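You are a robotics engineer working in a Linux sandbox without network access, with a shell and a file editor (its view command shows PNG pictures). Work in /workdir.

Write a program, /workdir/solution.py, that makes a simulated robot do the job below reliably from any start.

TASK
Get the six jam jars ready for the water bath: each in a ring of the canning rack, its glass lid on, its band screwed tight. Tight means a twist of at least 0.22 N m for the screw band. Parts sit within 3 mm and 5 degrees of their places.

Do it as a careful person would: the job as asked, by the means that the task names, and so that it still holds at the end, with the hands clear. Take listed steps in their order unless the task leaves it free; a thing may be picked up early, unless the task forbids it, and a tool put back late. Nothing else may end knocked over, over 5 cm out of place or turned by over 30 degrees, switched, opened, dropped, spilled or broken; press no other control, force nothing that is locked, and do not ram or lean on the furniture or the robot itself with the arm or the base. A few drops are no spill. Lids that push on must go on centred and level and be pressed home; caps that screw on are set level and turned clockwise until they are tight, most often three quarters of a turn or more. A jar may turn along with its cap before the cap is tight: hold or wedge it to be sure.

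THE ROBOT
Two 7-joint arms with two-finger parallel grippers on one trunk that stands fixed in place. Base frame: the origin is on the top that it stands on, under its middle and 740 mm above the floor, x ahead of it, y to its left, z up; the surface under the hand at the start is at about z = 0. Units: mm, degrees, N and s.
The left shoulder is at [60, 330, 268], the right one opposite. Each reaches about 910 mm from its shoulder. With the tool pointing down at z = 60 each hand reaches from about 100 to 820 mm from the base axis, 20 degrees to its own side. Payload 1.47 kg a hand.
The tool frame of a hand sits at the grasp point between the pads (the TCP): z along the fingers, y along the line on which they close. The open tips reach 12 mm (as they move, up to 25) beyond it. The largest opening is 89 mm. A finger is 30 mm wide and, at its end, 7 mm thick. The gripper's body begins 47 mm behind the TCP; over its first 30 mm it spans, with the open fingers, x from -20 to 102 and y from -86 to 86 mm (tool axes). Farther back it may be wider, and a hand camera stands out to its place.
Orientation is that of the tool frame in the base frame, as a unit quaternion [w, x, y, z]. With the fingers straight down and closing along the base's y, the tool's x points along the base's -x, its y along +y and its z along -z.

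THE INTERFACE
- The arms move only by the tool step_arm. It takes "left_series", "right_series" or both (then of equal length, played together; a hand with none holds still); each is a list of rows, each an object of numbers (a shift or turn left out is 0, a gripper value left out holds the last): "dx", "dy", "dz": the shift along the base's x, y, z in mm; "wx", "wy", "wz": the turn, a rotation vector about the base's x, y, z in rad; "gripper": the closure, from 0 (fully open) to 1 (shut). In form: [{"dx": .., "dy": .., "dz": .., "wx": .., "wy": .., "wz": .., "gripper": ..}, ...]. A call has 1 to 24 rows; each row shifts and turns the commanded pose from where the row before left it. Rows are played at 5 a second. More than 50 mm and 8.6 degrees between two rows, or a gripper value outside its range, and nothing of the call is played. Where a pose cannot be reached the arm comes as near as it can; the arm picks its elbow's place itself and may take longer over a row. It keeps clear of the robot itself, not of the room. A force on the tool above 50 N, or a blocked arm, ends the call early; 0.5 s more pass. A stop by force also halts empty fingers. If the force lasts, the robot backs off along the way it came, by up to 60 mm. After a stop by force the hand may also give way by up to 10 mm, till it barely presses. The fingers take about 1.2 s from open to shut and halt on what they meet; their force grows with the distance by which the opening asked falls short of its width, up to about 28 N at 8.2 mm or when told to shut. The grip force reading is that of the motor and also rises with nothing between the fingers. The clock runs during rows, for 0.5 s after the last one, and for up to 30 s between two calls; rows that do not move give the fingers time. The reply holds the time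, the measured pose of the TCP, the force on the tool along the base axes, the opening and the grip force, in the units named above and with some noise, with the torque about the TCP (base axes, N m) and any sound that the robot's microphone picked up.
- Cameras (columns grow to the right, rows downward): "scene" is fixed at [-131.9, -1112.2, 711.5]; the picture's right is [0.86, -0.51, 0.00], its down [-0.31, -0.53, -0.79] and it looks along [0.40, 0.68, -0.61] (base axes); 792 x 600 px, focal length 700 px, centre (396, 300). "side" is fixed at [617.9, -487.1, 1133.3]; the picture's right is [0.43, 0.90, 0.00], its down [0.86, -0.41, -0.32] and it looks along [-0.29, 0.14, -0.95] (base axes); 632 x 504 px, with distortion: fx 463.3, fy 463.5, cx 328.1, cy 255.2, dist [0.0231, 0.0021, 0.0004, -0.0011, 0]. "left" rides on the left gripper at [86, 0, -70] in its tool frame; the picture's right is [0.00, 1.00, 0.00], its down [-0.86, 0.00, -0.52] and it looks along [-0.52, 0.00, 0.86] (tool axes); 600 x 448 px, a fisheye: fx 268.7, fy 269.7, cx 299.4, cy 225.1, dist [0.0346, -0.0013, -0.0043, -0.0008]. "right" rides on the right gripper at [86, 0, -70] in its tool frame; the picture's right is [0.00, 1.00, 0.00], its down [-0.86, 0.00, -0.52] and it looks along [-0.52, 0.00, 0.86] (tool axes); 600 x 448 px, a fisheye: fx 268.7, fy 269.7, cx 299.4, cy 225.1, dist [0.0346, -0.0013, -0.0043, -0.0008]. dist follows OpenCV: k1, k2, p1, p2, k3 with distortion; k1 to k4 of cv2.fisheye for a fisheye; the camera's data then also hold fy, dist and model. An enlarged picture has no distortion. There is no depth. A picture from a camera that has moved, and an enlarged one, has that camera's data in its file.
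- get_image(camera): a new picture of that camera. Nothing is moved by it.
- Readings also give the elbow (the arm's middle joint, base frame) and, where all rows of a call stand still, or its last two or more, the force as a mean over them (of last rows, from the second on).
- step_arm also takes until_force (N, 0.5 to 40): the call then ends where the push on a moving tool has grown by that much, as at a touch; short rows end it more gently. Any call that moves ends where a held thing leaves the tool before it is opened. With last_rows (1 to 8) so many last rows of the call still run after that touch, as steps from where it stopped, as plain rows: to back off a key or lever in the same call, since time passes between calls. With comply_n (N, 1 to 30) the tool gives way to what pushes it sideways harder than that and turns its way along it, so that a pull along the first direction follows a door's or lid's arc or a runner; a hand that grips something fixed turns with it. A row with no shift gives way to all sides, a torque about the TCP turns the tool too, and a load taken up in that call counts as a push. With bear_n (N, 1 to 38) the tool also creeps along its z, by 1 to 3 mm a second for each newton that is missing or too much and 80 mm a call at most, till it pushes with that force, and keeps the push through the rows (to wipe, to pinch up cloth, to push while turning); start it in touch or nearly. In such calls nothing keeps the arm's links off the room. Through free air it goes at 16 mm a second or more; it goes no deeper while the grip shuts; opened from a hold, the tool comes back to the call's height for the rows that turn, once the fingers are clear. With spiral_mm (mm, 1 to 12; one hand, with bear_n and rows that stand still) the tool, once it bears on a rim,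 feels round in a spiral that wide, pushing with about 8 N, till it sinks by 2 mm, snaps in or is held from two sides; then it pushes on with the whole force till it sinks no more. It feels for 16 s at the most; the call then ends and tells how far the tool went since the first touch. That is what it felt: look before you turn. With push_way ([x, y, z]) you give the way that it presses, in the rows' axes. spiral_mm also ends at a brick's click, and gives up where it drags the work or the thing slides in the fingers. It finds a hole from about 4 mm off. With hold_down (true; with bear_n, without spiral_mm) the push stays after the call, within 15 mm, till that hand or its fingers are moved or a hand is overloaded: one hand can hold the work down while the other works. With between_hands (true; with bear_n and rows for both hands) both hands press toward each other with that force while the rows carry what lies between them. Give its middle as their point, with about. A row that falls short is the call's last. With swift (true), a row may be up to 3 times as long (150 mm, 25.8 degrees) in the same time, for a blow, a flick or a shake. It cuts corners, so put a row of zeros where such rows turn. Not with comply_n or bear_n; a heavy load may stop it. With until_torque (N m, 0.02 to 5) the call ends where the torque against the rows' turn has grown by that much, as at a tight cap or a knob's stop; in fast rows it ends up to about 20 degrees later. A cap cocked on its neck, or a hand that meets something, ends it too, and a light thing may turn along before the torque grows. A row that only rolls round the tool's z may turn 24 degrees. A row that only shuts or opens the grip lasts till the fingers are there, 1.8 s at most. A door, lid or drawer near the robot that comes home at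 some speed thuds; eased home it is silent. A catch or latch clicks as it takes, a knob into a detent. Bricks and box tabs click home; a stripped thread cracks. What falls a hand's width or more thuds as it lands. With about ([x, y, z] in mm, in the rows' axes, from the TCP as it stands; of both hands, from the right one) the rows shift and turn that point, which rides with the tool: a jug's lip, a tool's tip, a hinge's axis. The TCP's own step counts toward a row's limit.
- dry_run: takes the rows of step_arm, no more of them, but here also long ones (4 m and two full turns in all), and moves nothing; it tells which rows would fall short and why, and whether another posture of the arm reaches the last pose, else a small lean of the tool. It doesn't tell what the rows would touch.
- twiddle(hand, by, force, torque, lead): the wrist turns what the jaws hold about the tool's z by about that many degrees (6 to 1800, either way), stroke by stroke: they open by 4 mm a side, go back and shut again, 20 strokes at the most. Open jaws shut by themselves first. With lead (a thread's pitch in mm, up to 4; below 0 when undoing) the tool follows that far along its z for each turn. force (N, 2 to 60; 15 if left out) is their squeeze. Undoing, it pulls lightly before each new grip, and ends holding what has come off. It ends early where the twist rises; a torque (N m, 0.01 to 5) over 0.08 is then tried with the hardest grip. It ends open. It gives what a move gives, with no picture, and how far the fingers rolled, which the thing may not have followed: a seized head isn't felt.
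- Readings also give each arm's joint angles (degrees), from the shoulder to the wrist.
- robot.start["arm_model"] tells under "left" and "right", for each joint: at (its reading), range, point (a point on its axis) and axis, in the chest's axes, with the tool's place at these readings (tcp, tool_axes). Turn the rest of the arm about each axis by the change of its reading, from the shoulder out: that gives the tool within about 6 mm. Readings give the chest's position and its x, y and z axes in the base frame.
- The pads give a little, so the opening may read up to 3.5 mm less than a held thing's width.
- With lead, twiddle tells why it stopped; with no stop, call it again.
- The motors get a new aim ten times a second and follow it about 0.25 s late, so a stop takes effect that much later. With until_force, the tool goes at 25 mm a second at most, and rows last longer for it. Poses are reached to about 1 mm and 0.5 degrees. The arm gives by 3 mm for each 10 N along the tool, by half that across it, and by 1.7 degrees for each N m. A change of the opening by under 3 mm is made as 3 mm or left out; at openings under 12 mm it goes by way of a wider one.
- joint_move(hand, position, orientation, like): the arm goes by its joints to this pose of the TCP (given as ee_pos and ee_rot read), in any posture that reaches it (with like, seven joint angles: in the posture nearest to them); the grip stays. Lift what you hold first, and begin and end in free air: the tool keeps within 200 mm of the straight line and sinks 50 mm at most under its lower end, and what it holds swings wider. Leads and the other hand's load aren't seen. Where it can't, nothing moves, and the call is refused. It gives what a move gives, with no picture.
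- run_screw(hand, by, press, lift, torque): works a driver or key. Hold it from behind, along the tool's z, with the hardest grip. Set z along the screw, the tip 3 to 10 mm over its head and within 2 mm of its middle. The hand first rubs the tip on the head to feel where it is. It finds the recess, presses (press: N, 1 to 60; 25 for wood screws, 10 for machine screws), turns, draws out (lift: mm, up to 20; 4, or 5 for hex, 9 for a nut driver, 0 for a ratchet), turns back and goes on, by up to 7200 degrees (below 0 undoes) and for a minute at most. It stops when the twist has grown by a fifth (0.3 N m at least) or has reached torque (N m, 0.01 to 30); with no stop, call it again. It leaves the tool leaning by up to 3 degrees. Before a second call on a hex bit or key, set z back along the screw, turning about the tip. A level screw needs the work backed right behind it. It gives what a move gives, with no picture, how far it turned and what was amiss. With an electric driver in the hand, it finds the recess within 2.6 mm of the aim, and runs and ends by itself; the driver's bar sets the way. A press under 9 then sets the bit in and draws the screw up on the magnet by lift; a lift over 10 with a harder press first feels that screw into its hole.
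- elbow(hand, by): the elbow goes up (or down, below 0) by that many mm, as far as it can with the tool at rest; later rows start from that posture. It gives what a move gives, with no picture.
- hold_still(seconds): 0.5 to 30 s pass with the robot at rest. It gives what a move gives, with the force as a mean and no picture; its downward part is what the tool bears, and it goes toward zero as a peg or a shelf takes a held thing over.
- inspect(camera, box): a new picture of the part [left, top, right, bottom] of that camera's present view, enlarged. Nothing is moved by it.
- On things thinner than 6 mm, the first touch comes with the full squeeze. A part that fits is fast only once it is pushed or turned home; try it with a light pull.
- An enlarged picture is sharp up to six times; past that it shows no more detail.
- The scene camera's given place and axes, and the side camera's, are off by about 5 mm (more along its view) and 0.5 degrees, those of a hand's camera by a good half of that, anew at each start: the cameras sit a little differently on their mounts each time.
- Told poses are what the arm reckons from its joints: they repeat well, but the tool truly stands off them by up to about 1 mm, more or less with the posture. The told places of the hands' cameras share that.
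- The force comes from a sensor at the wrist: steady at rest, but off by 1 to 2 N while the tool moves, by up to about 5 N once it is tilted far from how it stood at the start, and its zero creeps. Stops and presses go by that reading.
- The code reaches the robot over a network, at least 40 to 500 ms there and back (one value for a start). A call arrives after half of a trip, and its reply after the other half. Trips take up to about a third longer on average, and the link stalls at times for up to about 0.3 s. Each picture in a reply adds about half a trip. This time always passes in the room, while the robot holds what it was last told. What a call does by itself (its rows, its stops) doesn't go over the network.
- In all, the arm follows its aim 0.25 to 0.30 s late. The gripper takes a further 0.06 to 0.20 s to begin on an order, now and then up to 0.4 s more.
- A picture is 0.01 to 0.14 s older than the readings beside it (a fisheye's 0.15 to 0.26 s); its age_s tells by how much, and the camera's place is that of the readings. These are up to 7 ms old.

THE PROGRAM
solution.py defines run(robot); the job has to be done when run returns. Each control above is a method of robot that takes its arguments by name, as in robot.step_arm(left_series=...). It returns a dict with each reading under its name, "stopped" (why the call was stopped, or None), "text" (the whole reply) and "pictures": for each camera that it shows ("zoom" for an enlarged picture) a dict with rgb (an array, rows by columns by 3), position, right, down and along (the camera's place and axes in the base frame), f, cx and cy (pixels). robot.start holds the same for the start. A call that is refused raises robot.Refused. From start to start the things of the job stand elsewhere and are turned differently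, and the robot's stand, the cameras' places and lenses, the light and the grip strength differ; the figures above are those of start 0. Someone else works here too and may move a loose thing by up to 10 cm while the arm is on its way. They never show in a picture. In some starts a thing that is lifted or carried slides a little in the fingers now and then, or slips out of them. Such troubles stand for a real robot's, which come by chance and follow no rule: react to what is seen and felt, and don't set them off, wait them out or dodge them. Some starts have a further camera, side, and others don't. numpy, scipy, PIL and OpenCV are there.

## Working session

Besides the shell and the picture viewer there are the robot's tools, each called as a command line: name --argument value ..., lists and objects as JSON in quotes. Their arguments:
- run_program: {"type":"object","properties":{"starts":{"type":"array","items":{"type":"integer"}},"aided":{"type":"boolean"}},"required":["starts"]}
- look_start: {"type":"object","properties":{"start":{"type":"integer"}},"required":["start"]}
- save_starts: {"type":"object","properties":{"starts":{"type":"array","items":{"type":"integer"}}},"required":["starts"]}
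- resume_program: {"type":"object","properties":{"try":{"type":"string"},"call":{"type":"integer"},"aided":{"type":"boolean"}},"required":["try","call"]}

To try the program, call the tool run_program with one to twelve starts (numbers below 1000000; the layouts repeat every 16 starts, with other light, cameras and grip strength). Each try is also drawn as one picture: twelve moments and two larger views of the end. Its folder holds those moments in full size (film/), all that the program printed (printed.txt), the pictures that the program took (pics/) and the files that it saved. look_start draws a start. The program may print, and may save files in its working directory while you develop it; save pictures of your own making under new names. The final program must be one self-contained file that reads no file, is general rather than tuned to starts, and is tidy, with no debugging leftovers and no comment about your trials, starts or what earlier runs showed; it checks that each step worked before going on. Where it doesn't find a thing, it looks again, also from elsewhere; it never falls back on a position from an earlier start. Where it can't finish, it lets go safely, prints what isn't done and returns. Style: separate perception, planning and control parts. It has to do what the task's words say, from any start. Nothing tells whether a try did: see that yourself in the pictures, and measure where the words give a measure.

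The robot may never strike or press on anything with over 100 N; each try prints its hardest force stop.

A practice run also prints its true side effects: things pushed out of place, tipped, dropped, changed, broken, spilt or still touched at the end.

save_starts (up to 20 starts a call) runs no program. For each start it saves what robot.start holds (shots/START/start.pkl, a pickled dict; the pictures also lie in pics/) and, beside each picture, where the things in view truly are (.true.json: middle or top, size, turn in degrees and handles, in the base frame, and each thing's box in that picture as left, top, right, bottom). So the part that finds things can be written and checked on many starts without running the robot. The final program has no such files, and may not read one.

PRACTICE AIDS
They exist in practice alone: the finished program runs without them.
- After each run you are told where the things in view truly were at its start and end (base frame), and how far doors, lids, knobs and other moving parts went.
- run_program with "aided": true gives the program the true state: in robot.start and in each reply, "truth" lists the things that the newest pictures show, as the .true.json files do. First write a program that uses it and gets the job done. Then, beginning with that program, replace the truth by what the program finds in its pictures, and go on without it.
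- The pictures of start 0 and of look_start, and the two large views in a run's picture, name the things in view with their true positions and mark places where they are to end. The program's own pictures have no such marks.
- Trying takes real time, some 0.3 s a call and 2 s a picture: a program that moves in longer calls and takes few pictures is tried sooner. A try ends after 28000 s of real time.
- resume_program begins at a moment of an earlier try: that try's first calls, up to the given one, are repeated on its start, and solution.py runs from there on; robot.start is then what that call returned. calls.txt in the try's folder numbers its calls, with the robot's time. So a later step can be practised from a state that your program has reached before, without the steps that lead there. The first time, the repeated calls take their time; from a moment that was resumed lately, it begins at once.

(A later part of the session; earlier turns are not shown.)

```bash
cd /workdir; cat dev/src/a_head.py dev/src/b_view.py dev/src/c_parts.py
```

```text
"""Get six jam jars ready for the water bath.

The jars go into the rings of the rack, then the lids go on, then the bands are
run down their threads. A jar spins in its ring long before its band is tight,
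so at last one hand lifts each jar by its band, the other holds the glass, and
the band is twisted tight before the jar goes back into its ring.

Units: mm, degrees, N and N m, in the robot's base frame.
"""
import copy
import itertools
from collections import defaultdict
from contextlib import suppress
from dataclasses import dataclass, field, replace
from functools import cached_property, lru_cache

import cv2
import numpy as np
from scipy import ndimage
from scipy.optimize import linear_sum_assignment
from scipy.spatial.transform import Rotation

# ---------------------------------------------------------------------------
# The things and their measures
# ---------------------------------------------------------------------------


ALL, NEAR, FAR = 0, 1, -1   # the side of a circle on which it shows as an edge, from above
RED, GOLD, MINT, ORANGE = range(4)
PALETTE = ((0.7, 0.27), (0.15, -0.35), (-0.2, 0.13), (0.8, -0.25))      # their redness and blueness


@dataclass(frozen=True)
class Look:
    """The edges by which a round part shows. Heights count from its foot."""
    hue: tuple          # weights of red, green and blue that make it stand out
    edges: tuple        # (radius, height, side) of circles; a hole's radius is negative
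    flank: tuple = ()   # (radius, low, high) of a side that shows as two straight edges
    dark: bool = False  # whether the weights are for the logarithms of the colours


@dataclass(frozen=True)
class Kind:
    """A kind of round part."""
    name: str
    radius: float
    height: float
    top: Look           # as it shows from above,
    body: Look          # from the side
    base: Look          # and from below
    skin: tuple         # (radius, height, colour) of the corners of its profile, from the foot up
    tip_z: float        # height of the fingertips over its foot when it is gripped from above
    entry_z: float      # height of its foot over the table where it enters its place
    seat_z: float       # and once it rests there
    play: float         # how far off it may be and still enter

    @property
    def width(self):
        return 2 * self.radius

    @property
    def colours(self):
        return sorted({colour for _, _, colour in self.skin})


JAM_TOP = Look((1.05, -0.95, 0.05), ((22.6, 69.5, ALL),))
JAM = Look((1.0, -1.0, 0.0), ((22.6, 69.5, FAR), (24.5, 3.2, NEAR)), (26.2, 14.0, 54.0), dark=True)
JAM_BASE = replace(JAM_TOP, edges=((25.0, 3.2, ALL),))
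RUBBER = Look((1.0, -0.9, -0.1), ((25.5, 6.0, ALL), (-21.0, 5.0, ALL)))
GLASS = Look((-0.9, 0.6, 0.6), ((25.85, 13.0, FAR), (25.85, 9.4, NEAR)))
BRASS = Look((0.75, 0.1, -0.45), ((28.3, 21.7, ALL), (-19.6, 21.7, ALL)))
BRASS_BASE = replace(BRASS, edges=((29.5, 0.0, ALL), (-19.6, 21.0, FAR)))
BRASS_ON_JAR = replace(BRASS, edges=((28.3, 89.7, ALL), (-19.6, 89.7, ALL)))

JAR_BASE = ((0, 3, RED), (24.5, 3, RED), (26.2, 8, RED), (26.2, 58, RED))
JAR_SKIN = (*JAR_BASE, (22.6, 66, RED), (22.6, 69.5, RED), (0, 69.5, RED))
CLOSED_SKIN = (*JAR_BASE, (29.5, 68, RED), (29.5, 90, GOLD), (19.6, 90, GOLD), (0, 88, MINT))
LID_SKIN = ((0, 0, MINT), (21, 0, MINT), (21, 6, MINT), (26, 6, ORANGE), (26, 9, ORANGE),
            (26, 13, MINT), (0, 13, MINT))
BAND_SKIN = ((19.6, 21, GOLD), (28, 21, GOLD), (27, 0, GOLD), (29.5, 0, GOLD), (29.5, 22, GOLD),
             (19.6, 22, GOLD))

JAR = Kind("jar", 29.0, 80.0, JAM_TOP, JAM, JAM_BASE, JAR_SKIN,
           tip_z=42.0, entry_z=43.0, seat_z=8.0, play=1.8)
LID = Kind("lid", 26.0, 13.0, GLASS, GLASS, RUBBER, LID_SKIN,
           tip_z=7.5, entry_z=88.0, seat_z=82.0, play=1.2)
BAND = Kind("band", 29.5, 22.0, BRASS, BRASS, BRASS_BASE, BAND_SKIN,
            tip_z=4.5, entry_z=95.0, seat_z=82.0, play=0.7)
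CLOSED_JAR = replace(JAR, name="closed jar", radius=29.5, height=90.0, tip_z=68.0,
                     top=BRASS_ON_JAR, body=BRASS_ON_JAR, skin=CLOSED_SKIN)
KINDS = (JAR, LID, BAND)
BASES = {LID: JAR, BAND: LID}       # what a part is centred on

RING_COUNT = 6
RING_CIRCLE = 80.0      # from the rack's middle to the middle of a ring
RING_RADIUS = 31.9
HUB_RADIUS = 46.4
HOOP_RADIUS = 113.3
WIRE_Z = 41.2           # height of the rings, the hub and the upper hoop
LOW_HOOP_Z = 7.8
HANDLE_BAR = (124.5, 33.0, 67.3)    # its distance from the middle, half its length, its height

UP = np.array([0.0, 0.0, 1.0])


@dataclass(eq=False)
class Part:
    """A part as it was seen: the middle of its foot and its axis."""
    kind: Kind
    foot: np.ndarray
    axis: np.ndarray = field(default_factory=UP.copy)
    score: float = 0.0

    @property
    def xy(self):
        return self.foot[:2]

    @property
    def tilt(self):
        return angle_between(self.axis, UP)

    @property
    def middle(self):
        return self.along(0.5)

    def along(self, share):
        return self.foot + share * self.kind.height * self.axis

    def hull(self):
        """Points round both of its ends."""
        ends = np.array([self.foot, self.along(1)])
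        return circle(ends, self.kind.radius, self.axis, 12)[0].reshape(-1, 3)


@dataclass
class Pose:
    """A pose of the tool: the TCP and the tool's axes as columns."""
    position: np.ndarray
    axes: np.ndarray

    @property
    def heading(self):
        """The bearing of the camera's side of the hand."""
        return float(bearing(self.axes[:, 1])) + 90.0

    def shifted(self, shift):
        return Pose(self.position + shift, self.axes)

    def at_z(self, z):
        return Pose(at_height(self.position, z), self.axes)

    def local(self, part):
        """A part of the room, told in the tool's frame."""
        return Part(part.kind, (part.foot - self.position) @ self.axes, part.axis @ self.axes)

    def world(self, part):
        """A part told in the tool's frame, as it stands in the room."""
        return Part(part.kind, self.position + self.axes @ part.foot, self.axes @ part.axis)


@dataclass
class Rack:
    xy: np.ndarray
    yaw: float

    def ring(self, index):
        return self.xy + RING_CIRCLE * direction(self.yaw + 60.0 * index)[:2]

    def seat(self, ring, kind):
        """Where the foot of a kind of part rests in or over a ring."""
        return at_height(self.ring(ring), kind.seat_z)

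    def handles(self):
        """Points and tangents of the bars of the two handles."""
        distance, half, z = HANDLE_BAR
        along, across = direction(self.yaw), direction(self.yaw + 90.0)
        bar = at_height(self.xy, z) + np.linspace(-half, half, 14)[:, None] * along
        points = np.vstack([bar + distance * across, bar - distance * across])
        return points, np.broadcast_to(along, points.shape)


# ---------------------------------------------------------------------------
# Geometry
# ---------------------------------------------------------------------------


def norm(v):
    return np.linalg.norm(v, axis=-1)


def dot(a, b):
    return (a * b).sum(-1)


def unit(v):
    return v / (norm(v)[..., None] + 1e-12)


def wrap(angle, period=360.0):
    return (angle + period / 2) % period - period / 2


def direction(angle):
    a = np.radians(angle)
    return np.stack([np.cos(a), np.sin(a), np.zeros_like(a)], -1)


def bearing(v):
    return np.degrees(np.arctan2(v[..., 1], v[..., 0]))


def angle_between(a, b):
    return float(np.degrees(np.arctan2(norm(np.cross(a, b)), a @ b)))


def at_height(xy, z):
    return np.array([xy[0], xy[1], z], float)


def turn(axis, angle):
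    """Rotation matrices about an axis, for one angle or an array of them."""
    return Rotation.from_rotvec(np.multiply.outer(np.radians(angle), axis)).as_matrix()


def tool_axes(heading, lean=0.0):
    """The hand pointing down, then leaning towards its camera's side."""
    return turn(UP, heading) @ turn(np.array([0.0, 1.0, 0.0]), lean) @ np.diag([1.0, -1.0, -1.0])


def rotation_between(old, new):
    """The rotation vector (rad) that takes one orientation to another."""
    return Rotation.from_matrix(new @ old.T).as_rotvec()


def circle(centre, radius, axis=UP, count=48):
    """Points and tangents of circles; centres and axes may be arrays."""
    centre, axis = np.broadcast_arrays(centre, axis)
    u = unit(np.cross(axis, np.where(np.abs(axis[..., 2:]) > 0.7, [1.0, 0.0, 0.0], UP)))
    u, v = u[..., None, :], np.cross(axis, u)[..., None, :]
    a = np.linspace(0, 2 * np.pi, count, endpoint=False)[:, None]
    return (centre[..., None, :] + radius * (np.cos(a) * u + np.sin(a) * v),
            np.cos(a) * v - np.sin(a) * u)


def joined(curves):
    points, tangents = zip(*curves)
    return np.concatenate(points, -2), np.concatenate(tangents, -2)


def rack_outline(rack):
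    rings = [circle(at_height(rack.ring(i), WIRE_Z), RING_RADIUS) for i in range(RING_COUNT)]
    return joined(rings + [circle(at_height(rack.xy, WIRE_Z), HUB_RADIUS, count=72),
                           circle(at_height(rack.xy, WIRE_Z), HOOP_RADIUS, count=144),
                           circle(at_height(rack.xy, LOW_HOOP_Z), HOOP_RADIUS, count=72),
                           rack.handles()])


def grid(low, high, step):
    """The (x, y) of a regular grid, as an array of rows by columns by 2."""
    axes = [np.arange(a, b + step / 2, step) for a, b in zip(low, high)]
    return np.stack(np.meshgrid(*axes, indexing="ij"), -1)


def lifted(xy, z):
    return np.concatenate([xy, np.full(xy.shape[:-1] + (1,), float(z))], -1)


# ---------------------------------------------------------------------------
# Perception: pictures and the rack
# ---------------------------------------------------------------------------

CAMERA_PLACE = np.array([86.0, 0.0, -70.0])     # in the tool's frame
CAMERA_SIGHT = np.array([-0.52, 0.0, 0.86])


def sample(image, uv):
    """Bilinear samples of an image at pixel places of any shape."""
    flat = uv.reshape(-1, 2).astype(np.float32)
    padded = np.resize(flat, (-(-len(flat) // 1024), 1024, 2))
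    values = cv2.remap(image, padded, None, cv2.INTER_LINEAR)
    values = values.reshape(-1, *image.shape[2:])[:len(flat)]
    return values.reshape(uv.shape[:-1] + image.shape[2:])


def edge_field(image, blur, floor):
    """Edge direction as a doubled-angle vector whose length saturates at one."""
    smooth = cv2.GaussianBlur(image, (0, 0), blur)
    du = cv2.Scharr(smooth, -1, 1, 0, scale=1 / 32)
    dv = cv2.Scharr(smooth, -1, 0, 1, scale=1 / 32)
    uu, vv, uv = (du * du).sum(-1), (dv * dv).sum(-1), (du * dv).sum(-1)
    return np.dstack([uu - vv, 2 * uv]) / (uu + vv + floor ** 2)[..., None]


class View:
    """A picture from a hand's fisheye camera.

    mount corrects the camera's told place: a shift (mm) and a rotation vector
    (degrees), both in tool axes.
    """

    def __init__(self, picture, hand, opening, mount, table_colour=None):
        self.rgb = picture["rgb"].astype(np.float32)
        self.hand, self.opening = hand, opening
        self.told_axes = np.array([picture[k] for k in ("right", "down", "along")], float).T
        self.focal = np.array([picture["f"], picture.get("fy", picture["f"])])
        self.centre = np.array([picture["cx"], picture["cy"]])
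        self.lens = np.r_[np.asarray(picture["dist"], float)[3::-1], 1.0]
        self.remount(mount)
        self.table_colour = self._commonest_green() if table_colour is None else table_colour

    def remount(self, mount):
        self.origin = self.hand.position + self.hand.axes @ (CAMERA_PLACE + mount[:3])
        self.axes = turn(self.hand.axes @ mount[3:], 1.0) @ self.told_axes

    def project(self, points):
        local = (points - self.origin) @ self.axes
        off_axis = norm(local[..., :2]) + 1e-9
        theta = np.minimum(np.arctan2(off_axis, local[..., 2]), 1.45)
        radius = theta * np.polyval(self.lens, theta ** 2)
        return local[..., :2] * (radius / off_axis)[..., None] * self.focal + self.centre

    def project_curve(self, points, tangents):
        """Pixel places of curve points and the curve's normals in the picture."""
        uv = self.project(points)
        along = unit(self.project(points + 0.2 * tangents) - uv)
        return uv, np.stack([along[..., 1], -along[..., 0]], -1)

    def silhouette(self, points, grow=0):
        """Mask of the convex outline of some points."""
        mask = np.zeros(self.rgb.shape[:2], np.uint8)
        hull = cv2.convexHull(self.project(points.reshape(-1, 3)).round().astype(np.int32))
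        cv2.fillConvexPoly(mask, hull, 1)
        return cv2.dilate(mask, np.ones((2 * grow + 1,) * 2, np.uint8)) > 0

    @cached_property
    def usable(self):
        """One where the picture shows the room, zero on the lens's rim and the hand."""
        rows, cols = np.indices(self.rgb.shape[:2])
        mask = np.hypot(cols - self.centre[0], rows - self.centre[1]) < 1.1 * self.focal[0]
        mask[:2] = False
        half = self.opening / 2
        tip = finger_reach(self.opening)
        boxes = [((-22, 22), (-52, 52), (-60, -47))]
        for side in (-1, 1):
            boxes.append(((-15, 15), (side * half, side * (half + 10)), (tip - 38, tip)))
            boxes.append(((-14, 14), (side * (half - 5), side * (half + 40)), (-55, tip - 38)))
        for box in boxes:
            corners = np.array(list(itertools.product(*box)))
            mask &= ~self.silhouette(self.hand.position + corners @ self.hand.axes.T, grow=2)
        return mask.astype(np.float32)

    @property
    def tone(self):
        """The picture with its highlights compressed, so that edges in shade count too."""
        return np.sqrt(self.rgb + 4.0)

    @lru_cache(maxsize=9)
    def hue(self, look):
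        """The picture in the hue of a look, and its gradient, whose length saturates at one."""
        image = (60 * np.log(self.rgb + 8) if look.dark else self.rgb) @ np.float32(look.hue)
        slope = np.dstack(np.gradient(cv2.GaussianBlur(image, (0, 0), 1.0))[::-1])
        return image, slope / np.hypot(norm(slope), 2.0)[..., None]

    @cached_property
    def wires(self):
        """How much brighter each pixel is than what lies beside it, from 0 to 1."""
        grey = cv2.GaussianBlur(self.tone.min(-1), (0, 0), 0.7)
        ridge = np.maximum(grey - cv2.GaussianBlur(grey, (0, 0), 2.5), 0)
        return ridge / (ridge + 0.7) * self.usable

    def _commonest_green(self):
        """The colour of the table, in a view from high up."""
        spots = self.project(lifted(self.origin[:2] + grid((-250, -250), (250, 250), 8), 0))
        colours = sample(self.rgb, spots)[sample(self.usable, spots) > 0.9]
        greenness = colours[:, 1] / (colours[:, 0] + colours[:, 2] + 20)
        return np.median(colours[greenness > np.percentile(greenness, 40)], axis=0)

    def tint(self, rgb):
        """Log brightness, redness and blueness of colours, against the table's."""
        red, green, blue = np.moveaxis(np.log((rgb + 8) / (self.table_colour + 8)), -1, 0)
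< truncated lines 381-457 >
...aussian_filter1d(profile, 7, 1, order=2, mode="nearest")
        strength, steps = strength[:, 16:-16], steps[16:-16]
        best = strength.argmax(1)
        found = ((best > 0) & (best < len(steps) - 1) & (strength.max(1) > 3)
                 & (sample(self.usable, uv) > 0.9) & shown)
        return uv + normal * steps[best, None], normal, found

    def misfit(self, points, traced):
        """Pixel distances from curve points to what trace() found for them."""
        uv, normal, found = traced
        return ((self.project(points) - uv) * normal).sum(-1)[found]


def finger_reach(opening):
    """How far the fingertips stand out beyond the TCP."""
    return float(np.interp(opening, [0, 30, 52, 60, 75, 89], [25, 24, 21.5, 20.2, 16.7, 12]))


def robust_fit(misfit, values, expected, spread):
    """Gauss-Newton on pixel misfits that discounts outliers, with a prior on the values."""
    prior = np.diag((0.5 / np.asarray(spread, float)) ** 2)
    for _ in range(4):
        error = misfit(values)
        slope = np.stack([(misfit(values + step) - error) / 0.01
                          for step in 0.01 * np.eye(len(values))], 1)
        weighted = slope.T / (1 + (error / 0.4) ** 2)
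        values = values - np.linalg.solve(weighted @ slope + prior,
                                          weighted @ error + prior @ (values - expected))
    return values


def find_rack(view):
    """The best match of the rack's wires anywhere in a view, and its score."""
    step = 1.5
    places = view.origin[:2] + grid((-480, -480), (480, 480), step)
    wires = sample(view.wires, view.project(lifted(places, WIRE_Z)))
    radius = norm(grid((-126, -126), (126, 126), step))
    score = 1.0
    for wanted in (HUB_RADIUS, HOOP_RADIUS):
        kernel = np.exp(-0.5 * ((radius - wanted) / 1.2) ** 2)
        score = score * cv2.filter2D(wires, -1, (kernel / kernel.sum()).astype(np.float32))
    xy = places[np.unravel_index(score.argmax(), score.shape)]
    outlines = rack_outline(Rack(np.zeros(2), 0.0))[0] @ turn(UP, -np.arange(180.0))
    scores = sample(view.wires, view.project(at_height(xy, 0) + outlines)).mean(-1)
    return Rack(xy.copy(), float(scores.argmax())), scores.max()


def fit_rack(views, rack, mount=None):
    """Refines the rack's pose on its wires and gives it with the share of wire that fits.

    With a mount, the camera's mount is refined too and given as a third value;
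    that needs views from several turns of the hand.
    """
    values = np.r_[rack.xy, rack.yaw, [] if mount is None else mount]

    def outline(v):
        if mount is not None:
            for view in views:
                view.remount(v[3:])
        return rack_outline(Rack(v[:2], v[2]))

    def misfit(v):
        points = outline(v)[0]
        return np.concatenate([view.misfit(points, t) for view, t in zip(views, traced)])

    for reach in (5, 3, 2, 1.5):
        curve = outline(values)
        traced = [view.trace(*curve, True, reach) for view in views]
        values = robust_fit(misfit, values, np.r_[values[:3], np.zeros(len(values) - 3)],
                            [20, 20, 20, 3, 3, 3, 0.2, 0.2, 0.2][:len(values)])
    share = (np.abs(misfit(values)) < 0.5).sum() / (len(views) * len(curve[0]))
    return Rack(values[:2], values[2]), share, values[3:]


def match_rack(views):
    """The rack in the views of a camera whose mount is not known: (rack, score, rough mount).

    A camera sits off most along its line of sight, and that changes the rack's apparent size.
    """
    matches = []
    for offset, view in itertools.product(range(-15, 16, 5), views):
        mount = np.r_[offset * CAMERA_SIGHT, 0.0, 0.0, 0.0]
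        view.remount(mount)
        matches.append((*find_rack(view), mount))
    return max(matches, key=lambda match: match[1])


def fit_mount(views):
    """Gives what fit_rack() does, from views of the rack at several turns of the hand."""
    rack, _, mount = match_rack(views)
    slopes, offsets = [], []
    for view in views:
        view.remount(mount)
        offset = find_rack(view)[0].xy - rack.xy
        if norm(offset) < 30:
            slopes.extend(np.hstack([np.eye(2), -view.hand.axes[:2, :2]]))
            offsets.extend(offset)
    shifts = np.linalg.lstsq(slopes, offsets, rcond=None)[0]
    rack.xy, mount[:2] = rack.xy + shifts[:2], mount[:2] + shifts[2:]
    for _ in range(3):
        rack, share, mount = fit_rack(views, rack, mount)
    return rack, share, mount


# ---------------------------------------------------------------------------
# Perception: the parts and the table
# ---------------------------------------------------------------------------


def ring_matches(view, kind):
    """Places on the table where the edges of a kind of part show."""
    height, step = kind.top.edges[0][1], 1.5
    span = np.clip(1.3 * (view.origin[2] - height), 30, 450) + 33
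    places = view.origin[:2] + grid((-span, -span), (span, span), step)
    uv = view.project(lifted(places, height))
    edges = edge_field(sample(view.tone, uv), 0.8, 0.25) * sample(view.usable, uv)[..., None]
    offset = grid((-33, -33), (33, 33), step)
    weight = sum(np.exp(-0.5 * (norm(offset) - abs(radius)) ** 2) for radius, *_ in kind.top.edges)
    doubled = 2 * np.arctan2(offset[..., 0], offset[..., 1])
    score = sum(cv2.filter2D(edges[..., i], -1, weight * wave(doubled) / weight.sum())
                for i, wave in enumerate((np.cos, np.sin)))
    peaks = places[(score > 0.35) & (score == ndimage.maximum_filter(score, 9))]
    return peaks[view.slant(lifted(peaks, height)) < 1.3]


def has_colours(view, part):
    """Whether a part's top has the colours of its kind, allowing for glare."""
    radius, height, _ = part.kind.top.edges[0]
    top = part.foot + height * part.axis
    rings = [view.tint_at(circle(top, r, part.axis, 24)[0])
             for r in (8, 15, radius - 4, radius + 4)]
    light, red, blue = np.concatenate(rings[:3]).T
    _, hole, rim, outside = (np.median(ring, axis=0) for ring in rings)
    if part.kind is JAR:
        return ((np.median(red) > 0.3 or np.median(light) > outside[0] + 0.5)
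                and np.percentile(red, 10) > -0.06 and np.percentile(blue, 20) > 0.15)
    if part.kind is LID:
        on_table = view.shows_table(circle(top, radius + 6)[0]).mean() > 0.85
        least_red = np.percentile(red, 10)
        return (least_red < (0.03 if on_table else -0.06)
                and np.percentile(blue, 20) > 0.08 + least_red / 2)
    golden = np.percentile(rings[2][:, 2], 20) < max(hole[2], 0) - 0.1
    return hole[1] < 0.35 and rim[1] < 0.55 and (golden or rim[0] > min(hole[0], outside[0]) + 0.5)


def fit_part(view, part, look, rise=0.02, swing=0.02, roll=0.02):
    """Refines a part's pose on its edges.

    rise, swing and roll tell how unsure its height is, and its tilts about the tool's y and x.
    """
    height = look.edges[0][1]

    def placed(v):
        axis = turn(view.hand.axes[:, :2] @ v[3:], 1.0) @ part.axis
        return v[:3] - height * axis, axis

    def misfit(v):
        return view.misfit(view.outline(look, *placed(v), 96)[0], traced)

    values = expected = np.r_[part.foot + height * part.axis, 0.0, 0.0]
    for reach in (3, 2, 1.5):
        traced = view.trace(*view.outline(look, *placed(values), 96), reach, look)
        values = robust_fit(misfit, values, expected, [5, 5, rise, roll, swing])
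    return Part(part.kind, *placed(values), score=float(view.support(look, *placed(values))))


def find_parts(view):
    """The parts that stand upright on the table, the surest first."""
    found = []
    for kind in (*KINDS, CLOSED_JAR):
        radius, height, _ = kind.top.edges[0]
        for xy in ring_matches(view, kind):
            part = Part(kind, at_height(xy, 0))
            around = circle(at_height(xy, height), radius + 10)[0]
            if has_colours(view, part) and view.shows_table(around).mean() > 0.1:
                found.append(fit_part(view, part, kind.top))
    parts = []
    for part in sorted(found, key=lambda p: -p.score):
        if (part.score > (0.6 if part.kind is JAR else 0.8)
                and all(norm(part.xy - other.xy) > 50 for other in parts)):
            parts.append(part)
    return parts


def find_near(view, kind, foot, span=6.0, heights=(0.0,)):
    """The upright part of a kind whose foot is near the given one, or None.

    Where glare has washed out its colours, its edges have to be all the plainer.
    """
    shifts = grid((-span, -span), (span, span), 1.0).reshape(-1, 2)
    feet = np.concatenate([foot + lifted(shifts, z) for z in heights])
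    best = feet[view.support(kind.top, feet, UP).argmax()]
    part = fit_part(view, Part(kind, best), kind.top, 0.02 if len(heights) == 1 else 2.0)
    enough = (0.5 if kind is JAR else 0.65) if has_colours(view, part) else 0.85
    return part if part.score > enough else None


def agree(sightings):
    """Whether two of some sightings plainly show a part in the same place."""
    return any(norm(a.xy - b.xy) < 3 and a.score + b.score > 1.5
               for a, b in itertools.combinations(sightings, 2))


def find_held(view, held):
    """Where a held part is now, in the tool's frame.

    It can only have slid along the pads and turned about the closing line. Its distance shows
    poorly, so what has not plainly moved stays, and what has is taken to have slid downwards.
    """
    look = held.kind.body
    height = look.edges[0][1]
    view = copy.copy(view)
    view.usable = np.ones_like(view.usable)     # the fingers hide nothing that is between them
    expected = view.hand.world(held)
    top = expected.foot + height * expected.axis
    along_x, closing, along_z = view.hand.axes.T

    def search(span, step, swing):
        tops = top + grid((-span, -span), (span, span), step).reshape(-1, 2) @ [along_x, along_z]
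        axes = turn(closing, np.arange(-swing, swing + 1.0, 2.0)) @ expected.axis
        scores = np.array([view.support(look, tops - height * axis, axis, 32) for axis in axes])
        i, j = np.unravel_index(scores.argmax(), scores.shape)
        best = Part(held.kind, tops[j] - height * axes[i], axes[i])
        return fit_part(view, best, look, 0.3, swing + 0.02)

    part, turned = search(9, 0.6, 0), search(18, 1.2, 30)
    if turned.score > part.score + 0.1:
        part = turned
    else:
        moved = part.foot - expected.foot
        ray, ahead = unit(top - view.origin), np.cross(UP, closing)
        if abs(moved @ np.cross(ray, closing)) < 1.2:
            part.foot = expected.foot + closing * (moved @ closing)
        else:
            part.foot = part.foot - ray * np.clip(moved @ ahead / (ray @ ahead), -4, 4)
    return replace(view.hand.local(part), score=part.score)


def skin_match(sights, kind, middles, axes):
    """How well colours and edges bear out a part in each of many poses; 1 is a good match.

    sights are pairs of a view and its evidence.
    """
    feet, votes, areas = middles - kind.height / 2 * axes, 0.0, 0.0
    for (*start, _), (*end, colour) in itertools.pairwise(kind.skin):
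        count = int(norm(np.subtract(end, start)) / 5) + 1
        step = np.subtract(end, start) / count
        for radius, height in start + np.outer(np.arange(count) + 0.5, step):
            points, tangents = circle(feet + height * axes, radius, axes, 20)
            normals = radius * (step[1] * np.cross(tangents, axes[:, None]) - step[0] * axes[:, None])
            for view, evidence in sights:
                rays = view.origin - points
                area = np.maximum(dot(normals, rays), 0) / norm(rays) ** 3
                votes += dot(area, sample(evidence, view.project(points))[..., colour])
                areas += area.sum(-1)
    edges = 0.0
    for view, _ in sights:
        facing = dot(axes, unit(view.origin - middles))
        edges += np.max([view.support(kind.top, feet, axes, 24) * (facing > 0.3),
                         view.support(kind.body, feet, axes, 24) * (np.abs(facing) < 0.7),
                         view.support(kind.base, feet, axes, 24) * (facing < -0.3)], 0) ** 2
    return votes / np.median(areas) + 0.6 * edges / len(sights)


def fit_skin(sights, kind, middle, axes, spread):
    """The pose that suits some sights best, by a random search from a place and several axes."""
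    random, middles = np.random.default_rng(0), np.tile(middle, (len(axes), 1))
    for spread in np.geomspace(spread, spread / 5, 12):
        noise = random.normal(0, spread, (2, len(axes), 360 // len(axes), 3))
        noise[:, :, 0] = 0
        middles = (middles[:, None] + noise[0]).reshape(-1, 3)
        axes = unit(axes[:, None] + noise[1] / 25).reshape(-1, 3)
        middles[:, 2] = np.maximum(middles[:, 2], np.abs(axes[:, 2]) * kind.height / 2
                                   + norm(axes[:, :2]) * (kind.radius - 2))
        scores = skin_match(sights, kind, middles, axes)
        families = scores.reshape(noise.shape[1:3])
        best = families.argmax(1) + families.shape[1] * np.arange(len(families))
        best = best[np.argsort(-scores[best])[:int(0.8 * len(best)) + 1]]
        middles, axes = middles[best], axes[best]
    return Part(kind, middles[0] - kind.height / 2 * axes[0], axes[0], scores.max())


def settled(part):
    """Corrects the pose of a part that touches the table to one in which it can rest there."""
    tilt = 90 * round(part.tilt / 90)
    if part.hull()[:, 2].min() > 6 or abs(part.tilt - tilt) > 15:
        return part
    axis = turn(direction(bearing(part.axis) + 90), tilt) @ UP
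    middle = at_height(part.middle, part.kind.radius if tilt == 90 else part.kind.height / 2)
    return replace(part, foot=middle - part.kind.height / 2 * axis, axis=axis)


def find_fallen(views, kinds, known, places):
    """Yields parts in any pose, over some places, that explain what the known parts do not."""
    sights = [(view, view.evidence(known)) for view in views]
    spots = np.concatenate([lifted(places, z) for z in (10, 30, 50, 70, 90, 110)])
    axes = unit(np.array([axis for axis in itertools.product((-1, 0, 1), repeat=3) if any(axis)]))
    for kind in kinds:
        votes = np.array([sample(cv2.blur(evidence[..., kind.colours].max(-1, initial=0), (31, 31)),
                                 view.project(spots)) * (view.slant(spots) < 1.6)
                          for view, evidence in sights])
        promise = np.sqrt(np.sort(np.abs(votes), 0)[-3:]).sum(0)
        for _ in range(3):
            spot = promise.argmax()
            promise[norm(spots - spots[spot]) < 70] = 0
            clearest = [sights[i] for i in np.argsort(-votes[:, spot])[:3] if votes[i, spot] > 0.1]
            if len(clearest) < 2:
                continue
            rough = fit_skin(clearest, kind, spots[spot], axes, 9)
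            if rough.score > 0.55:
                either_way = np.outer([1, 1, -1, -1], rough.axis)
                yield settled(fit_skin(clearest, kind, rough.middle, either_way, 3))
```

```bash
cd /workdir; cat dev/src/d_bench.py dev/src/e_plan.py
```

```text
class Bench:
    """What the views so far have shown of the table."""

    CELL = 20.0
    CELLS = grid((20, -1000), (800, 1000), CELL)
    PATCH = np.ones((3, 3))
    RACK_ZONE = 170.0       # this far from its middle, a part can still lean on the rack
    # Upright cylinders (x, y, radius, top): the arms' columns and the post between them.
    ROBOT = np.array([[60, 330, 64, 20], [60, -330, 64, 20], [60, 330, 48, 330],
                      [60, -330, 48, 330], [0, 0, 46, 120], [50, 0, 28, 120]], float)

    def __init__(self):
        self.rack = None
        self.loose = []         # parts that stand upright on the table
        self.fallen = []        # parts that lie in any other way
        self.bare = np.zeros(self.CELLS.shape[:2], bool)

    def update(self, *views):
        """Takes in views and gives the loose parts in them; of several views, two have to agree."""
        cells, sightings, found = lifted(self.CELLS, 0), [], []
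        for view in views:
            self.bare |= ndimage.binary_opening(view.shows_table(cells) & (view.slant(cells) < 1.6),
                                                self.PATCH)
            self.loose = [part for part in self.loose if not self._is_gone(view, part)]
            sightings += [part for part in find_parts(view)
                          if norm(part.xy - self.rack.xy) > HOOP_RADIUS + 10]
        for part in sorted(sightings, key=lambda part: -part.score):
            agreeing = sum(other.kind is part.kind and norm(other.xy - part.xy) < 8
                           for other in sightings)
            if agreeing >= min(len(views), 2) and all(norm(part.xy - new.xy) > 45 for new in found):
                found.append(part)
        self.loose = found + [old for old in self.loose
                              if all(norm(old.xy - new.xy) > 45 for new in found)]
        return found

    @staticmethod
    def _is_gone(view, part):
        radius, height, _ = part.kind.top.edges[0]
        top = circle(part.foot + height * part.axis, radius - 4, part.axis)[0]
        return view.shows_table(top).mean() > 0.75 and view.slant(top).max() < 1.6

    def follow_rack(self, view):
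        """Takes over where a view shows the rack; its rings keep their numbers."""
        rack, share, _ = fit_rack([view], self.rack)
        if share < 0.3:
            moved, moved_share, _ = fit_rack([view], find_rack(view)[0])
            if moved_share > share + 0.1:
                rack, share = moved, moved_share
        note("   rack", rack.xy, round(rack.yaw, 2), round(share, 2))  #D
        if share > 0.12:
            self.rack = Rack(rack.xy, self.rack.yaw + wrap(rack.yaw - self.rack.yaw, 180.0))

    def seated(self, view, ring, kind):
        """The part of a kind that a view shows in its place in a ring, or None."""
        heights = (-6, -4, -2, 0, 2) if kind is BAND else (0,)
        return find_near(view, kind, self.rack.seat(ring, kind), heights=heights)

    def forget(self, part):
        self.loose = [other for other in self.loose if other is not part]
        self.fallen = [other for other in self.fallen if other is not part]

    def parts(self, *kinds):
        return [part for part in self.loose if part.kind in kinds]

    def obstacles(self, levels, apart_from=None):
        """Upright cylinders (x, y, radius, top) around everything on the table.

        levels tells how high each ring is filled; apart_from is a part or a ring to leave out.
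        """
        things = [(part, [*part.xy, part.kind.radius, part.kind.height]) for part in self.loose]
        things += [(part, [*part.along(share)[:2], part.kind.radius + 8, part.hull()[:, 2].max()])
                   for part in self.fallen for share in (0.25, 0.75)]
        things += [(ring, [*self.rack.ring(ring), 30.0, top]) for ring, top in enumerate(levels)]
        fixed = [*self.ROBOT, [*self.rack.xy, HOOP_RADIUS + 2, WIRE_Z + 2]]
        fixed += [[x, y, 5.0, z + 2] for x, y, z in self.rack.handles()[0]]
        fixed += list(self._clutter(np.array(fixed + [shape for _, shape in things])))
        return np.array(fixed + [shape for thing, shape in things if thing != apart_from])

    def open_places(self):
        """Places where a part can have come to lie."""
        by_rack = norm(self.CELLS - self.rack.xy) < self.RACK_ZONE
        return self.CELLS[ndimage.binary_dilation(self.bare) | by_rack]

    def bears(self, part):
        """Whether a part has something to rest on where it seems to be."""
        xy = part.middle[:2]
        return (part.hull()[:, 2].min() < 8 or norm(xy - self.rack.xy) < self.RACK_ZONE
                or any(norm(xy - other.xy) < 60 for other in self.loose))

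    def free_spots(self, obstacles):
        """Places on the bare table with room for a part and the fingers round it."""
        spots = self.CELLS[self.bare & (self.CELLS[..., 0] > 100)]
        gap = norm(spots[:, None] - obstacles[:, :2]) - obstacles[:, 2]
        return spots[gap.min(-1) > 65]

    def _clutter(self, known):
        """Cylinders over all else that hides the table, taken to rise away from the robot."""
        gap = norm(self.CELLS[:, :, None] - known[:, :2]) - known[:, 2]
        covered = ndimage.binary_opening(~self.bare & (gap.min(-1) > 15), self.PATCH)
        depth = np.zeros(covered.shape)
        for row in range(1, len(depth)):
            depth[row] = (depth[row - 1] + self.CELL) * covered[row - 1]
        top = np.minimum(80 + 1.6 * depth[covered], 280)
        return np.column_stack([self.CELLS[covered], np.full_like(top, 0.75 * self.CELL), top])


# ---------------------------------------------------------------------------
# Planning
# ---------------------------------------------------------------------------

HAND_LENGTH = 246.8     # from the wrist to the TCP, along the tool
WRIST_OFFSET = 76.0     # and across it
WRIST_RANGE = (137.0, 630.0)
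MAX_ROLL = 160.0        # of the camera's side, from straight away from the shoulder
TRAVEL_Z = 120.0        # an empty hand travels above all parts
CARRY_Z = 30.0          # a part is carried low, so that it does not fall far if it slips,
GAP = 16.0              # and this far over what lies in its way
FINGER_ROOM = 14.0      # how much wider than a part the hand opens to take it
LEANS = (0, 8, 16, 24, 32, -24, -32, -40)
LEAN_LIMITS = (-66.0, 36.0)     # beyond these the hand or its camera meets the table
MAX_CANT = 32.0         # of the closing line, from level
HOVER = 125.0 * UP      # from here the hand looks at what it is about to take
MIDDLE = np.array([330.0, 0.0])     # both arms reach the table round here
MAX_SETBACKS = 8        # for each ring

# How far a ring has got, what it then lacks and how high it is filled.
EMPTY, HAS_JAR, HAS_LID, HAS_BAND, DONE = range(5)
LACKS = ("has no jar", "has no lid", "has no band", "has a band that is not tight")
LEVELS = (0.0, 88.0, 95.0, 104.0, 98.0)


def arm_plane(shoulder, pose):
    """Distance and bearing of the hand's root from the shoulder, and the hand's roll."""
    out = (pose.position - HAND_LENGTH * pose.axes[:, 2] - shoulder)[:2]
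    return np.array([norm(out), bearing(out), wrap(pose.heading - bearing(out))])


def reach_margin(shoulder, pose):
    """By how many mm (or degrees) a downward pose is within an arm's reach."""
    _, azimuth, roll = arm_plane(shoulder, pose)
    along, outward = pose.axes[:, 2], direction(azimuth)
    wrist = (pose.position - HAND_LENGTH * along
             - WRIST_OFFSET * unit(outward - along * (outward @ along)) - shoulder)
    return min(norm(wrist) - WRIST_RANGE[0], WRIST_RANGE[1] - norm(wrist),
               wrist @ outward - 50, MAX_ROLL - abs(roll), 150 - abs(azimuth))


def hover_margin(shoulder, pose):
    """The reach margin, up to what is plenty, at a pose and where the hand hovers over it."""
    return min(25, reach_margin(shoulder, pose), reach_margin(shoulder, pose.shifted(HOVER)))


def hand_points(opening, held=None):
    """Points on the underside of the hand and of what it holds, in the tool's frame."""
    half, tip = opening / 2, finger_reach(opening)
    groups = [((-15, 0, 15), (half, half + 7), (tip,)),
              ((0,), (half + 13,), (tip - 10,)),
              ((-14, 14), (half + 20,), (-18,)),
              ((-14, 14), (half + 33,), (-30,)),
              ((-14, 14), (half + 47,), (-45,)),
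              ((-33, 0, 33), (0, 28, 55), (-47,)),
              ((55, 75, 95, 112), (0, 22), (-57,)),
              ((-58,), (0, 20), (-78,)),
              ((-45, 45), (0, 35), (-130, -190, -250))]
    points = np.array([point for group in groups for point in itertools.product(*group)], float)
    return np.vstack([points, points * [1, -1, 1], *(held.hull() if held else ())])


def beside_and_above(pose, points, obstacles):
    """How far each of the hand's points is beside and above each obstacle near it."""
    world = pose.position + points @ pose.axes.T
    near = obstacles[norm(obstacles[:, :2] - pose.position[:2]) < obstacles[:, 2] + 250]
    return norm(world[:, None, :2] - near[:, :2]) - near[:, 2], world[:, None, 2] - near[:, 3]


def clearance(pose, points, obstacles, enough=25.0):
    """The least distance from the hand's points to the obstacles."""
    return float(np.maximum(*beside_and_above(pose, points, obstacles)).min(initial=enough))


def passing_z(pose, points, obstacles, margin=10.0):
    """The height of the TCP at which the hand passes over all that is below it."""
    beside, above = beside_and_above(pose.at_z(0), points, obstacles)
    return GAP - above[beside < margin].min(initial=0)


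def upright_lean(axis):
    """The lean of the hand that stands an axis, told in the tool's frame, upright."""
    return np.degrees(np.arctan2(-axis[0], -axis[2]))


def planned_hold(kind, lean=0.0):
    """How a part sits in the tool's frame when it is taken with a leaning hand.

    From the side, the pads take it round the middle.
    """
    axis = UP @ tool_axes(0.0, lean)
    sidelong = np.clip((abs(lean) - 40) / 18, 0, 1)
    contact = np.array([np.clip(lean / 5, -8, 8), 0.0, finger_reach(kind.width) - 8 * sidelong])
    contact_z = np.interp(sidelong, [0, 1], [kind.tip_z, 0.45 * kind.height])
    return Part(kind, contact - contact_z * axis, axis)


def way_out(grasp):
    """The steepest way up on which the fingers slide off a part."""
    closing = grasp.axes[:, 1]
    return unit(UP - closing * closing[2])


def finger_gaps(held):
    """(shift, gap) of sideways shifts of the open hand at which its fingers pass a part.

    There are none if the part would meet the palm or not come well between the pads.
    """
    x, y, z = np.transpose([held.along(share) for share in np.linspace(0, 1, 21)])
    depth = finger_reach(held.kind.width) - z
    if held.hull()[:, 2].min() < -42 or not ((np.abs(x) < 12) & (depth > 2))[3:-3].any():
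        return []
    passed = y[(np.abs(x) < 25) & (depth > -12)]
    gap = (FINGER_ROOM - np.ptp(passed)) / 2
    shifts = (0, 2.5 - gap, gap - 2.5) if gap > 2.5 else ()
    return [(passed.mean() + shift, gap - abs(shift)) for shift in shifts]


def stance(held):
    """How a held part can be set down: as near to upright as the hand can lean."""
    up = UP @ tool_axes(0.0, np.clip(upright_lean(held.axis), *LEAN_LIMITS))
    below = ((held.middle - hand_points(held.kind.width, held)) @ up).max()
    return Part(held.kind, held.middle - below * up, up)


def holding_pose(held, foot, heading):
    """The pose in which a held part stands upright on the given foot."""
    off = np.cross(held.axis, -UP)
    axes = tool_axes(heading) @ turn(unit(off), angle_between(held.axis, -UP))
    return Pose(foot - axes @ held.foot, axes)


def best_first(ranked):
    return sorted(ranked, key=lambda item: -item[0])


def ranked_poses(shoulder, best_roll, held, foot, obstacles, placing=False):
    """(merit, pose) of the headings at which an arm can take or set down a part, best first."""
    spare = 8.0 if placing else FINGER_ROOM
    points = hand_points(held.kind.width + spare)
    ranked = []
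    for roll in np.arange(-150.0, 151.0, 10.0):
        pose = holding_pose(held, foot, bearing(foot - shoulder) + roll)
        margin = hover_margin(shoulder, pose)
        if margin > 0 and (room := clearance(pose, points, obstacles, spare)) > 2:
            ranked.append((room + margin / 5 - abs(roll - best_roll) / 50, pose))
    return best_first(ranked)


def grasps(shoulder, best_roll, part, obstacles, leans=LEANS):
    """(merit, pose) of the ways to take a part; the hand leans only where it must."""
    ranked = []
    for lean in leans:
        held = planned_hold(part.kind, lean)
        ranked += [(merit - abs(lean) / 2, pose)
                   for merit, pose in ranked_poses(shoulder, best_roll, held, part.foot, obstacles)]
        if any(merit > 10 - abs(lean) / 2 for merit, _ in ranked):
            break
    return best_first(ranked)


def grasps_across(part):
    """Yields (flaw, pose) of the grasps whose fingers close about square to a part's axis."""
    base = part if part.tilt < 100 else Part(part.kind, part.along(1), -part.axis)
    for heading, lean in itertools.product(range(0, 360, 10), range(-56, 33, 8)):
        heading += bearing(base.axis)
        cant = np.degrees(np.arctan2(base.axis @ direction(heading - 90), base.axis[2]))
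        cant = np.clip(wrap(cant, 180), -MAX_CANT, MAX_CANT)
        for cant in {0, round(cant / 2), round(cant)}:
            axes = turn(direction(heading), cant) @ tool_axes(heading, lean)
            skew = abs(90 - angle_between(base.axis, axes[:, 1]))
            if skew < 12:
                hold = planned_hold(part.kind, upright_lean(base.axis @ axes))
                pose = Pose(base.middle - axes @ hold.middle, axes)
                held = pose.local(part)
                tilt_left = angle_between(held.axis, stance(held).axis)
                yield skew / 2 + tilt_left / 4 + abs(lean) / 16 + abs(cant) / 8, pose


def righting_grasps(part, obstacles):
    """(merit, pose) of the ways to take a fallen part, the better the further they can right it.

    Where room is short, the fingers pass nearer to one end or one side of it.
    """
    points = hand_points(part.kind.width + FINGER_ROOM)
    ranked = []
    for flaw, planned in grasps_across(part):
        options, closing = [], planned.axes[:, 1]
        swept = np.vstack([points + back * way_out(planned) @ planned.axes for back in (0, 20)])
        for along in part.kind.height * np.array([0, -0.15, 0.15, -0.3]):
            slid = planned.shifted(along * part.axis)
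            for aside, spare in finger_gaps(slid.local(part)):
                pose = slid.shifted(aside * closing)
                if (room := clearance(pose, swept, obstacles, 8.0)) > 0:
                    options.append((room + spare - flaw - abs(along) / 3, pose))
        ranked += best_first(options)[:1]
    return best_first(ranked)


def standing_poses(shoulder, roll, held, spots, near, obstacles):
    """Yields poses that stand a held part on one of some spots, those nearest to a place first.

    A hand that has to lean far does so best across its arm, at a middling reach.
    """
    costs = norm(spots - near)
    if upright_lean(held.axis) < -30:
        roll = np.copysign(120, roll)
        costs += 3 * np.abs(norm(spots - shoulder[:2]) - 450)
    for xy in spots[np.argsort(costs)]:
        if ranked := ranked_poses(shoulder, roll, held, at_height(xy, 0), obstacles, placing=True):
            yield ranked[0][1]


def untried_first(ranked, headings):
    """The poses of a ranking, with those last whose heading has been tried."""
    return sorted((pose for _, pose in ranked),
                  key=lambda pose: sum(abs(wrap(pose.heading - tried)) < 70 for tried in headings))


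def strain(shoulder, xy):
    """How awkward it is for an arm to work at a place."""
    return (max(norm(xy - shoulder[:2]) - 400, 0) / 100) ** 2


def swing(shoulder, start, goal):
    """Poses at the goal's height that lead round the shoulder from one pose to another."""
    first, last = arm_plane(shoulder, start), arm_plane(shoulder, goal)
    lean, end_lean = (turn(UP, -pose.heading) @ pose.axes for pose in (start, goal))
    change, tipping = last - first, np.degrees(rotation_between(lean, end_lean))
    length = np.hypot(change[0], np.radians(change[1]) * max(first[0], last[0]))
    count = int(max(length / 28, abs(change[2]) / 16, norm(tipping) / 8)) + 2
    poses = []
    for share in np.linspace(0, 1, count):
        distance, azimuth, roll = first + share * change
        axes = turn(UP, azimuth + roll) @ turn(tipping, share) @ lean
        position = shoulder + distance * direction(azimuth) + HAND_LENGTH * axes[:, 2]
        poses.append(Pose(position, axes).at_z(goal.position[2]))
    return poses


def exposure(poses, obstacles):
    """The length of a way, each piece weighted by the size of all that it leads over."""
    places = np.array([pose.position[:2] for pose in poses])
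    over = norm(places[1:, None] - obstacles[:, :2]) < obstacles[:, 2] + 35
    return norm(np.diff(places, axis=0)) @ (1 + over @ obstacles[:, 2:].prod(-1) / 1000)


def routes(shoulder, start, goal, opening, held, obstacles):
    """Lists of poses that lead up, over and down to a goal, the best first.

    With a part in the hand they keep low once they have left its place, and bow out to go round
    things rather than over them.
    """
    straight, points = swing(shoulder, start, goal), hand_points(opening, held)
    bulge = np.sin(np.linspace(0, np.pi, len(straight)))
    bows = sorted(lifted(grid((-240, -240), (240, 240), 60), 0).reshape(-1, 3), key=norm)
    ways = [[pose.shifted(share * bow) for pose, share in zip(straight, bulge)]
            for bow in bows if norm(bow) < 16 * len(straight)]
    hang = max(-(points @ pose.axes[2]).min() for pose in (start, goal))
    lowest = max(TRAVEL_Z + hang, min(start.position[2], goal.position[2]))
    if held:
        lowest = max(CARRY_Z + hang, held.kind.height + 8 + finger_reach(opening))
        ways.sort(key=lambda way: exposure(way, obstacles))
    for way in ways:
        heights = [max(lowest, passing_z(pose, points, obstacles, min(10, 30 * share)))
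                   for pose, share in zip(way, bulge)]
        if max(heights) > lowest + 250:
            continue
        heights = ndimage.maximum_filter1d(heights, 3 if held else 2 * len(way))
        if held:
            leaving = norm(np.array([pose.position - start.position for pose in way])[:, :2]) < 70
            heights = np.maximum(heights, leaving * start.position[2])
        way = list(map(Pose.at_z, way, heights))
        margins = [reach_margin(shoulder, pose) for pose in way]
        if min(margins) > min(margins[0], margins[-1], 30) - 20:
            yield way + [goal]


def way_off_rim(pose, held, force, moment):
    """The level way that frees a part which bears on a rim; short if it hardly bears."""
    lever = (pose.world(held).foot - pose.position) / 1000
    contact = np.cross(UP, moment - np.cross(lever, force)) * 1000 / held.kind.radius
    push = at_height(force, 0) + (contact if held.kind is BAND else -contact)
    return push / max(norm(push), 2.5)


def lifting_roll(azimuth):
    """The roll at which a hand closes across the other's approach and can still turn clockwise."""
    return wrap(40 - azimuth, 180) + 50


def side_pose(side, position):
    """A level hand that points across the robot, with its camera below."""
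    return Pose(position, tool_axes(90.0 * side, 90.0))


@dataclass
class Transfer:
    """A way for an arm to get a loose part to a ring."""
    cost: float
    arm: "Arm"
    part: Part
    ring: int
    leans: tuple    # with which the arm can seat the part; with none, it passes the part on


class Plan:
    """How far the job has got, what went wrong on the way, and what is best done next."""

    def __init__(self, arms, bench):
        self.arms, self.bench = arms, bench
        self.stages = [EMPTY] * RING_COUNT
        self.setbacks = [0.0] * RING_COUNT
        self.mishaps = []       # (arm, place) of each thing that an arm could not get at
        self.bumps = []         # grasps on the way to which a hand met something

    def known_parts(self):
        racked = [Part(kind, at_height(self.bench.rack.ring(ring),
                                       min(kind.seat_z, LEVELS[stage] - kind.height)))
                  for ring, stage in enumerate(self.stages) for kind in KINDS[:stage]]
        return self.bench.loose + racked

    def missing_kinds(self):
        """The kinds of which not all parts are accounted for."""
        known = [part.kind for part in self.known_parts()]
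        kinds = [kind for kind in KINDS if known.count(kind) + known.count(CLOSED_JAR) < RING_COUNT]
        return [CLOSED_JAR, *kinds] if len(kinds) == len(KINDS) else kinds

    def obstacles(self, arm, apart_from=None):
        """What an arm must keep off; the robot wants extra room round its other shoulder."""
        things = self.bench.obstacles([LEVELS[stage] for stage in self.stages], apart_from)
        return np.vstack([things, [*arm.partner.shoulder[:2], 140.0, 600.0]])

    def effort(self, arm, xy):
        mishaps = sum(who is arm and norm(where - xy) < 35 for who, where in self.mishaps)
        return strain(arm.shoulder, xy) + 8 * mishaps

    def nearest_arm(self, xy):
        return min(self.arms,
                   key=lambda arm: self.effort(arm, xy) + norm(arm.shoulder[:2] - xy) / 1000)

    def bumped_headings(self, xy):
        return [bump.heading for bump in self.bumps if norm(bump.position[:2] - xy) < 35]

    def next_rings(self):
        """The rings that are furthest behind and not yet given up."""
        rings = [ring for ring in range(RING_COUNT)
                 if self.stages[ring] < DONE and self.setbacks[ring] < MAX_SETBACKS]
        return [ring for ring in rings if all(self.stages[ring] <= self.stages[r] for r in rings)]

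    def transfers(self, arm, parts, rings):
        """Yields the ways in which an arm can get each of some parts to each of some rings."""
        seating = {}
        for kind, ring in itertools.product({part.kind for part in parts}, rings):
            seat, obstacles = self.bench.rack.seat(ring, kind), self.obstacles(arm, ring)
            seating[kind, ring] = tuple(lean for lean in LEANS if ranked_poses(
                arm.shoulder, arm.roll, planned_hold(kind, lean), seat, obstacles, placing=True))
        for part in parts:
            obstacles = self.obstacles(arm, part)
            ranked = {leans: grasps(arm.shoulder, arm.roll, part, obstacles, leans or LEANS)
                      for leans in {(), *seating.values()}}
            for ring in rings:
                for leans in filter(ranked.get, {(), seating[part.kind, ring]}):
                    onward = self.effort(arm, self.bench.rack.ring(ring)) if leans else 14
                    cost = self.effort(arm, part.xy) + onward - ranked[leans][0][0] / 4
                    yield Transfer(cost, arm, part, ring, leans)

    def next_transfer(self, parts, rings):
        """The first transfer of the least awkward pairing of parts and rings, or None."""
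        costs, best = np.full((len(parts), len(rings)), 999.0), {}
        for arm in self.arms:
            for transfer in self.transfers(arm, parts, rings):
                pair = parts.index(transfer.part), rings.index(transfer.ring)
                if transfer.cost < costs[pair]:
                    costs[pair], best[pair] = transfer.cost, transfer
        paired = [best[pair] for pair in zip(*linear_sum_assignment(costs)) if pair in best]
        return min(paired, key=lambda t: t.cost + 2 * (t.arm.station == "parked"), default=None)

    def next_screw(self, rings):
        """The arm that is to turn the next band, and the ring of that band."""
        def cost(choice):
            arm, ring = choice
            return (self.effort(arm, self.bench.rack.ring(ring))
                    + norm(arm.shoulder[:2] - self.bench.rack.xy) / 500
                    + 2 * (arm.station == "standing by"))

        return min(itertools.product(self.arms, rings), key=cost)

    def righting(self, part):
        """The arm that is to take a fallen part, and its grasps; there may be none."""
        xy, ranked = part.middle[:2], {}
        for arm in sorted(self.arms, key=lambda arm: self.effort(arm, xy)):
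            options = [(merit, hover_margin(arm.shoulder, pose), pose)
                       for merit, pose in righting_grasps(part, self.obstacles(arm, part))]
            if ranked := [(merit + margin / 5, pose) for merit, margin, pose in options if margin > 0]:
                break
        note("   righting", [round(float(r[0]), 1) for r in best_first(ranked)[:1]])  #D
        return arm, untried_first(best_first(ranked), self.bumped_headings(xy))
```

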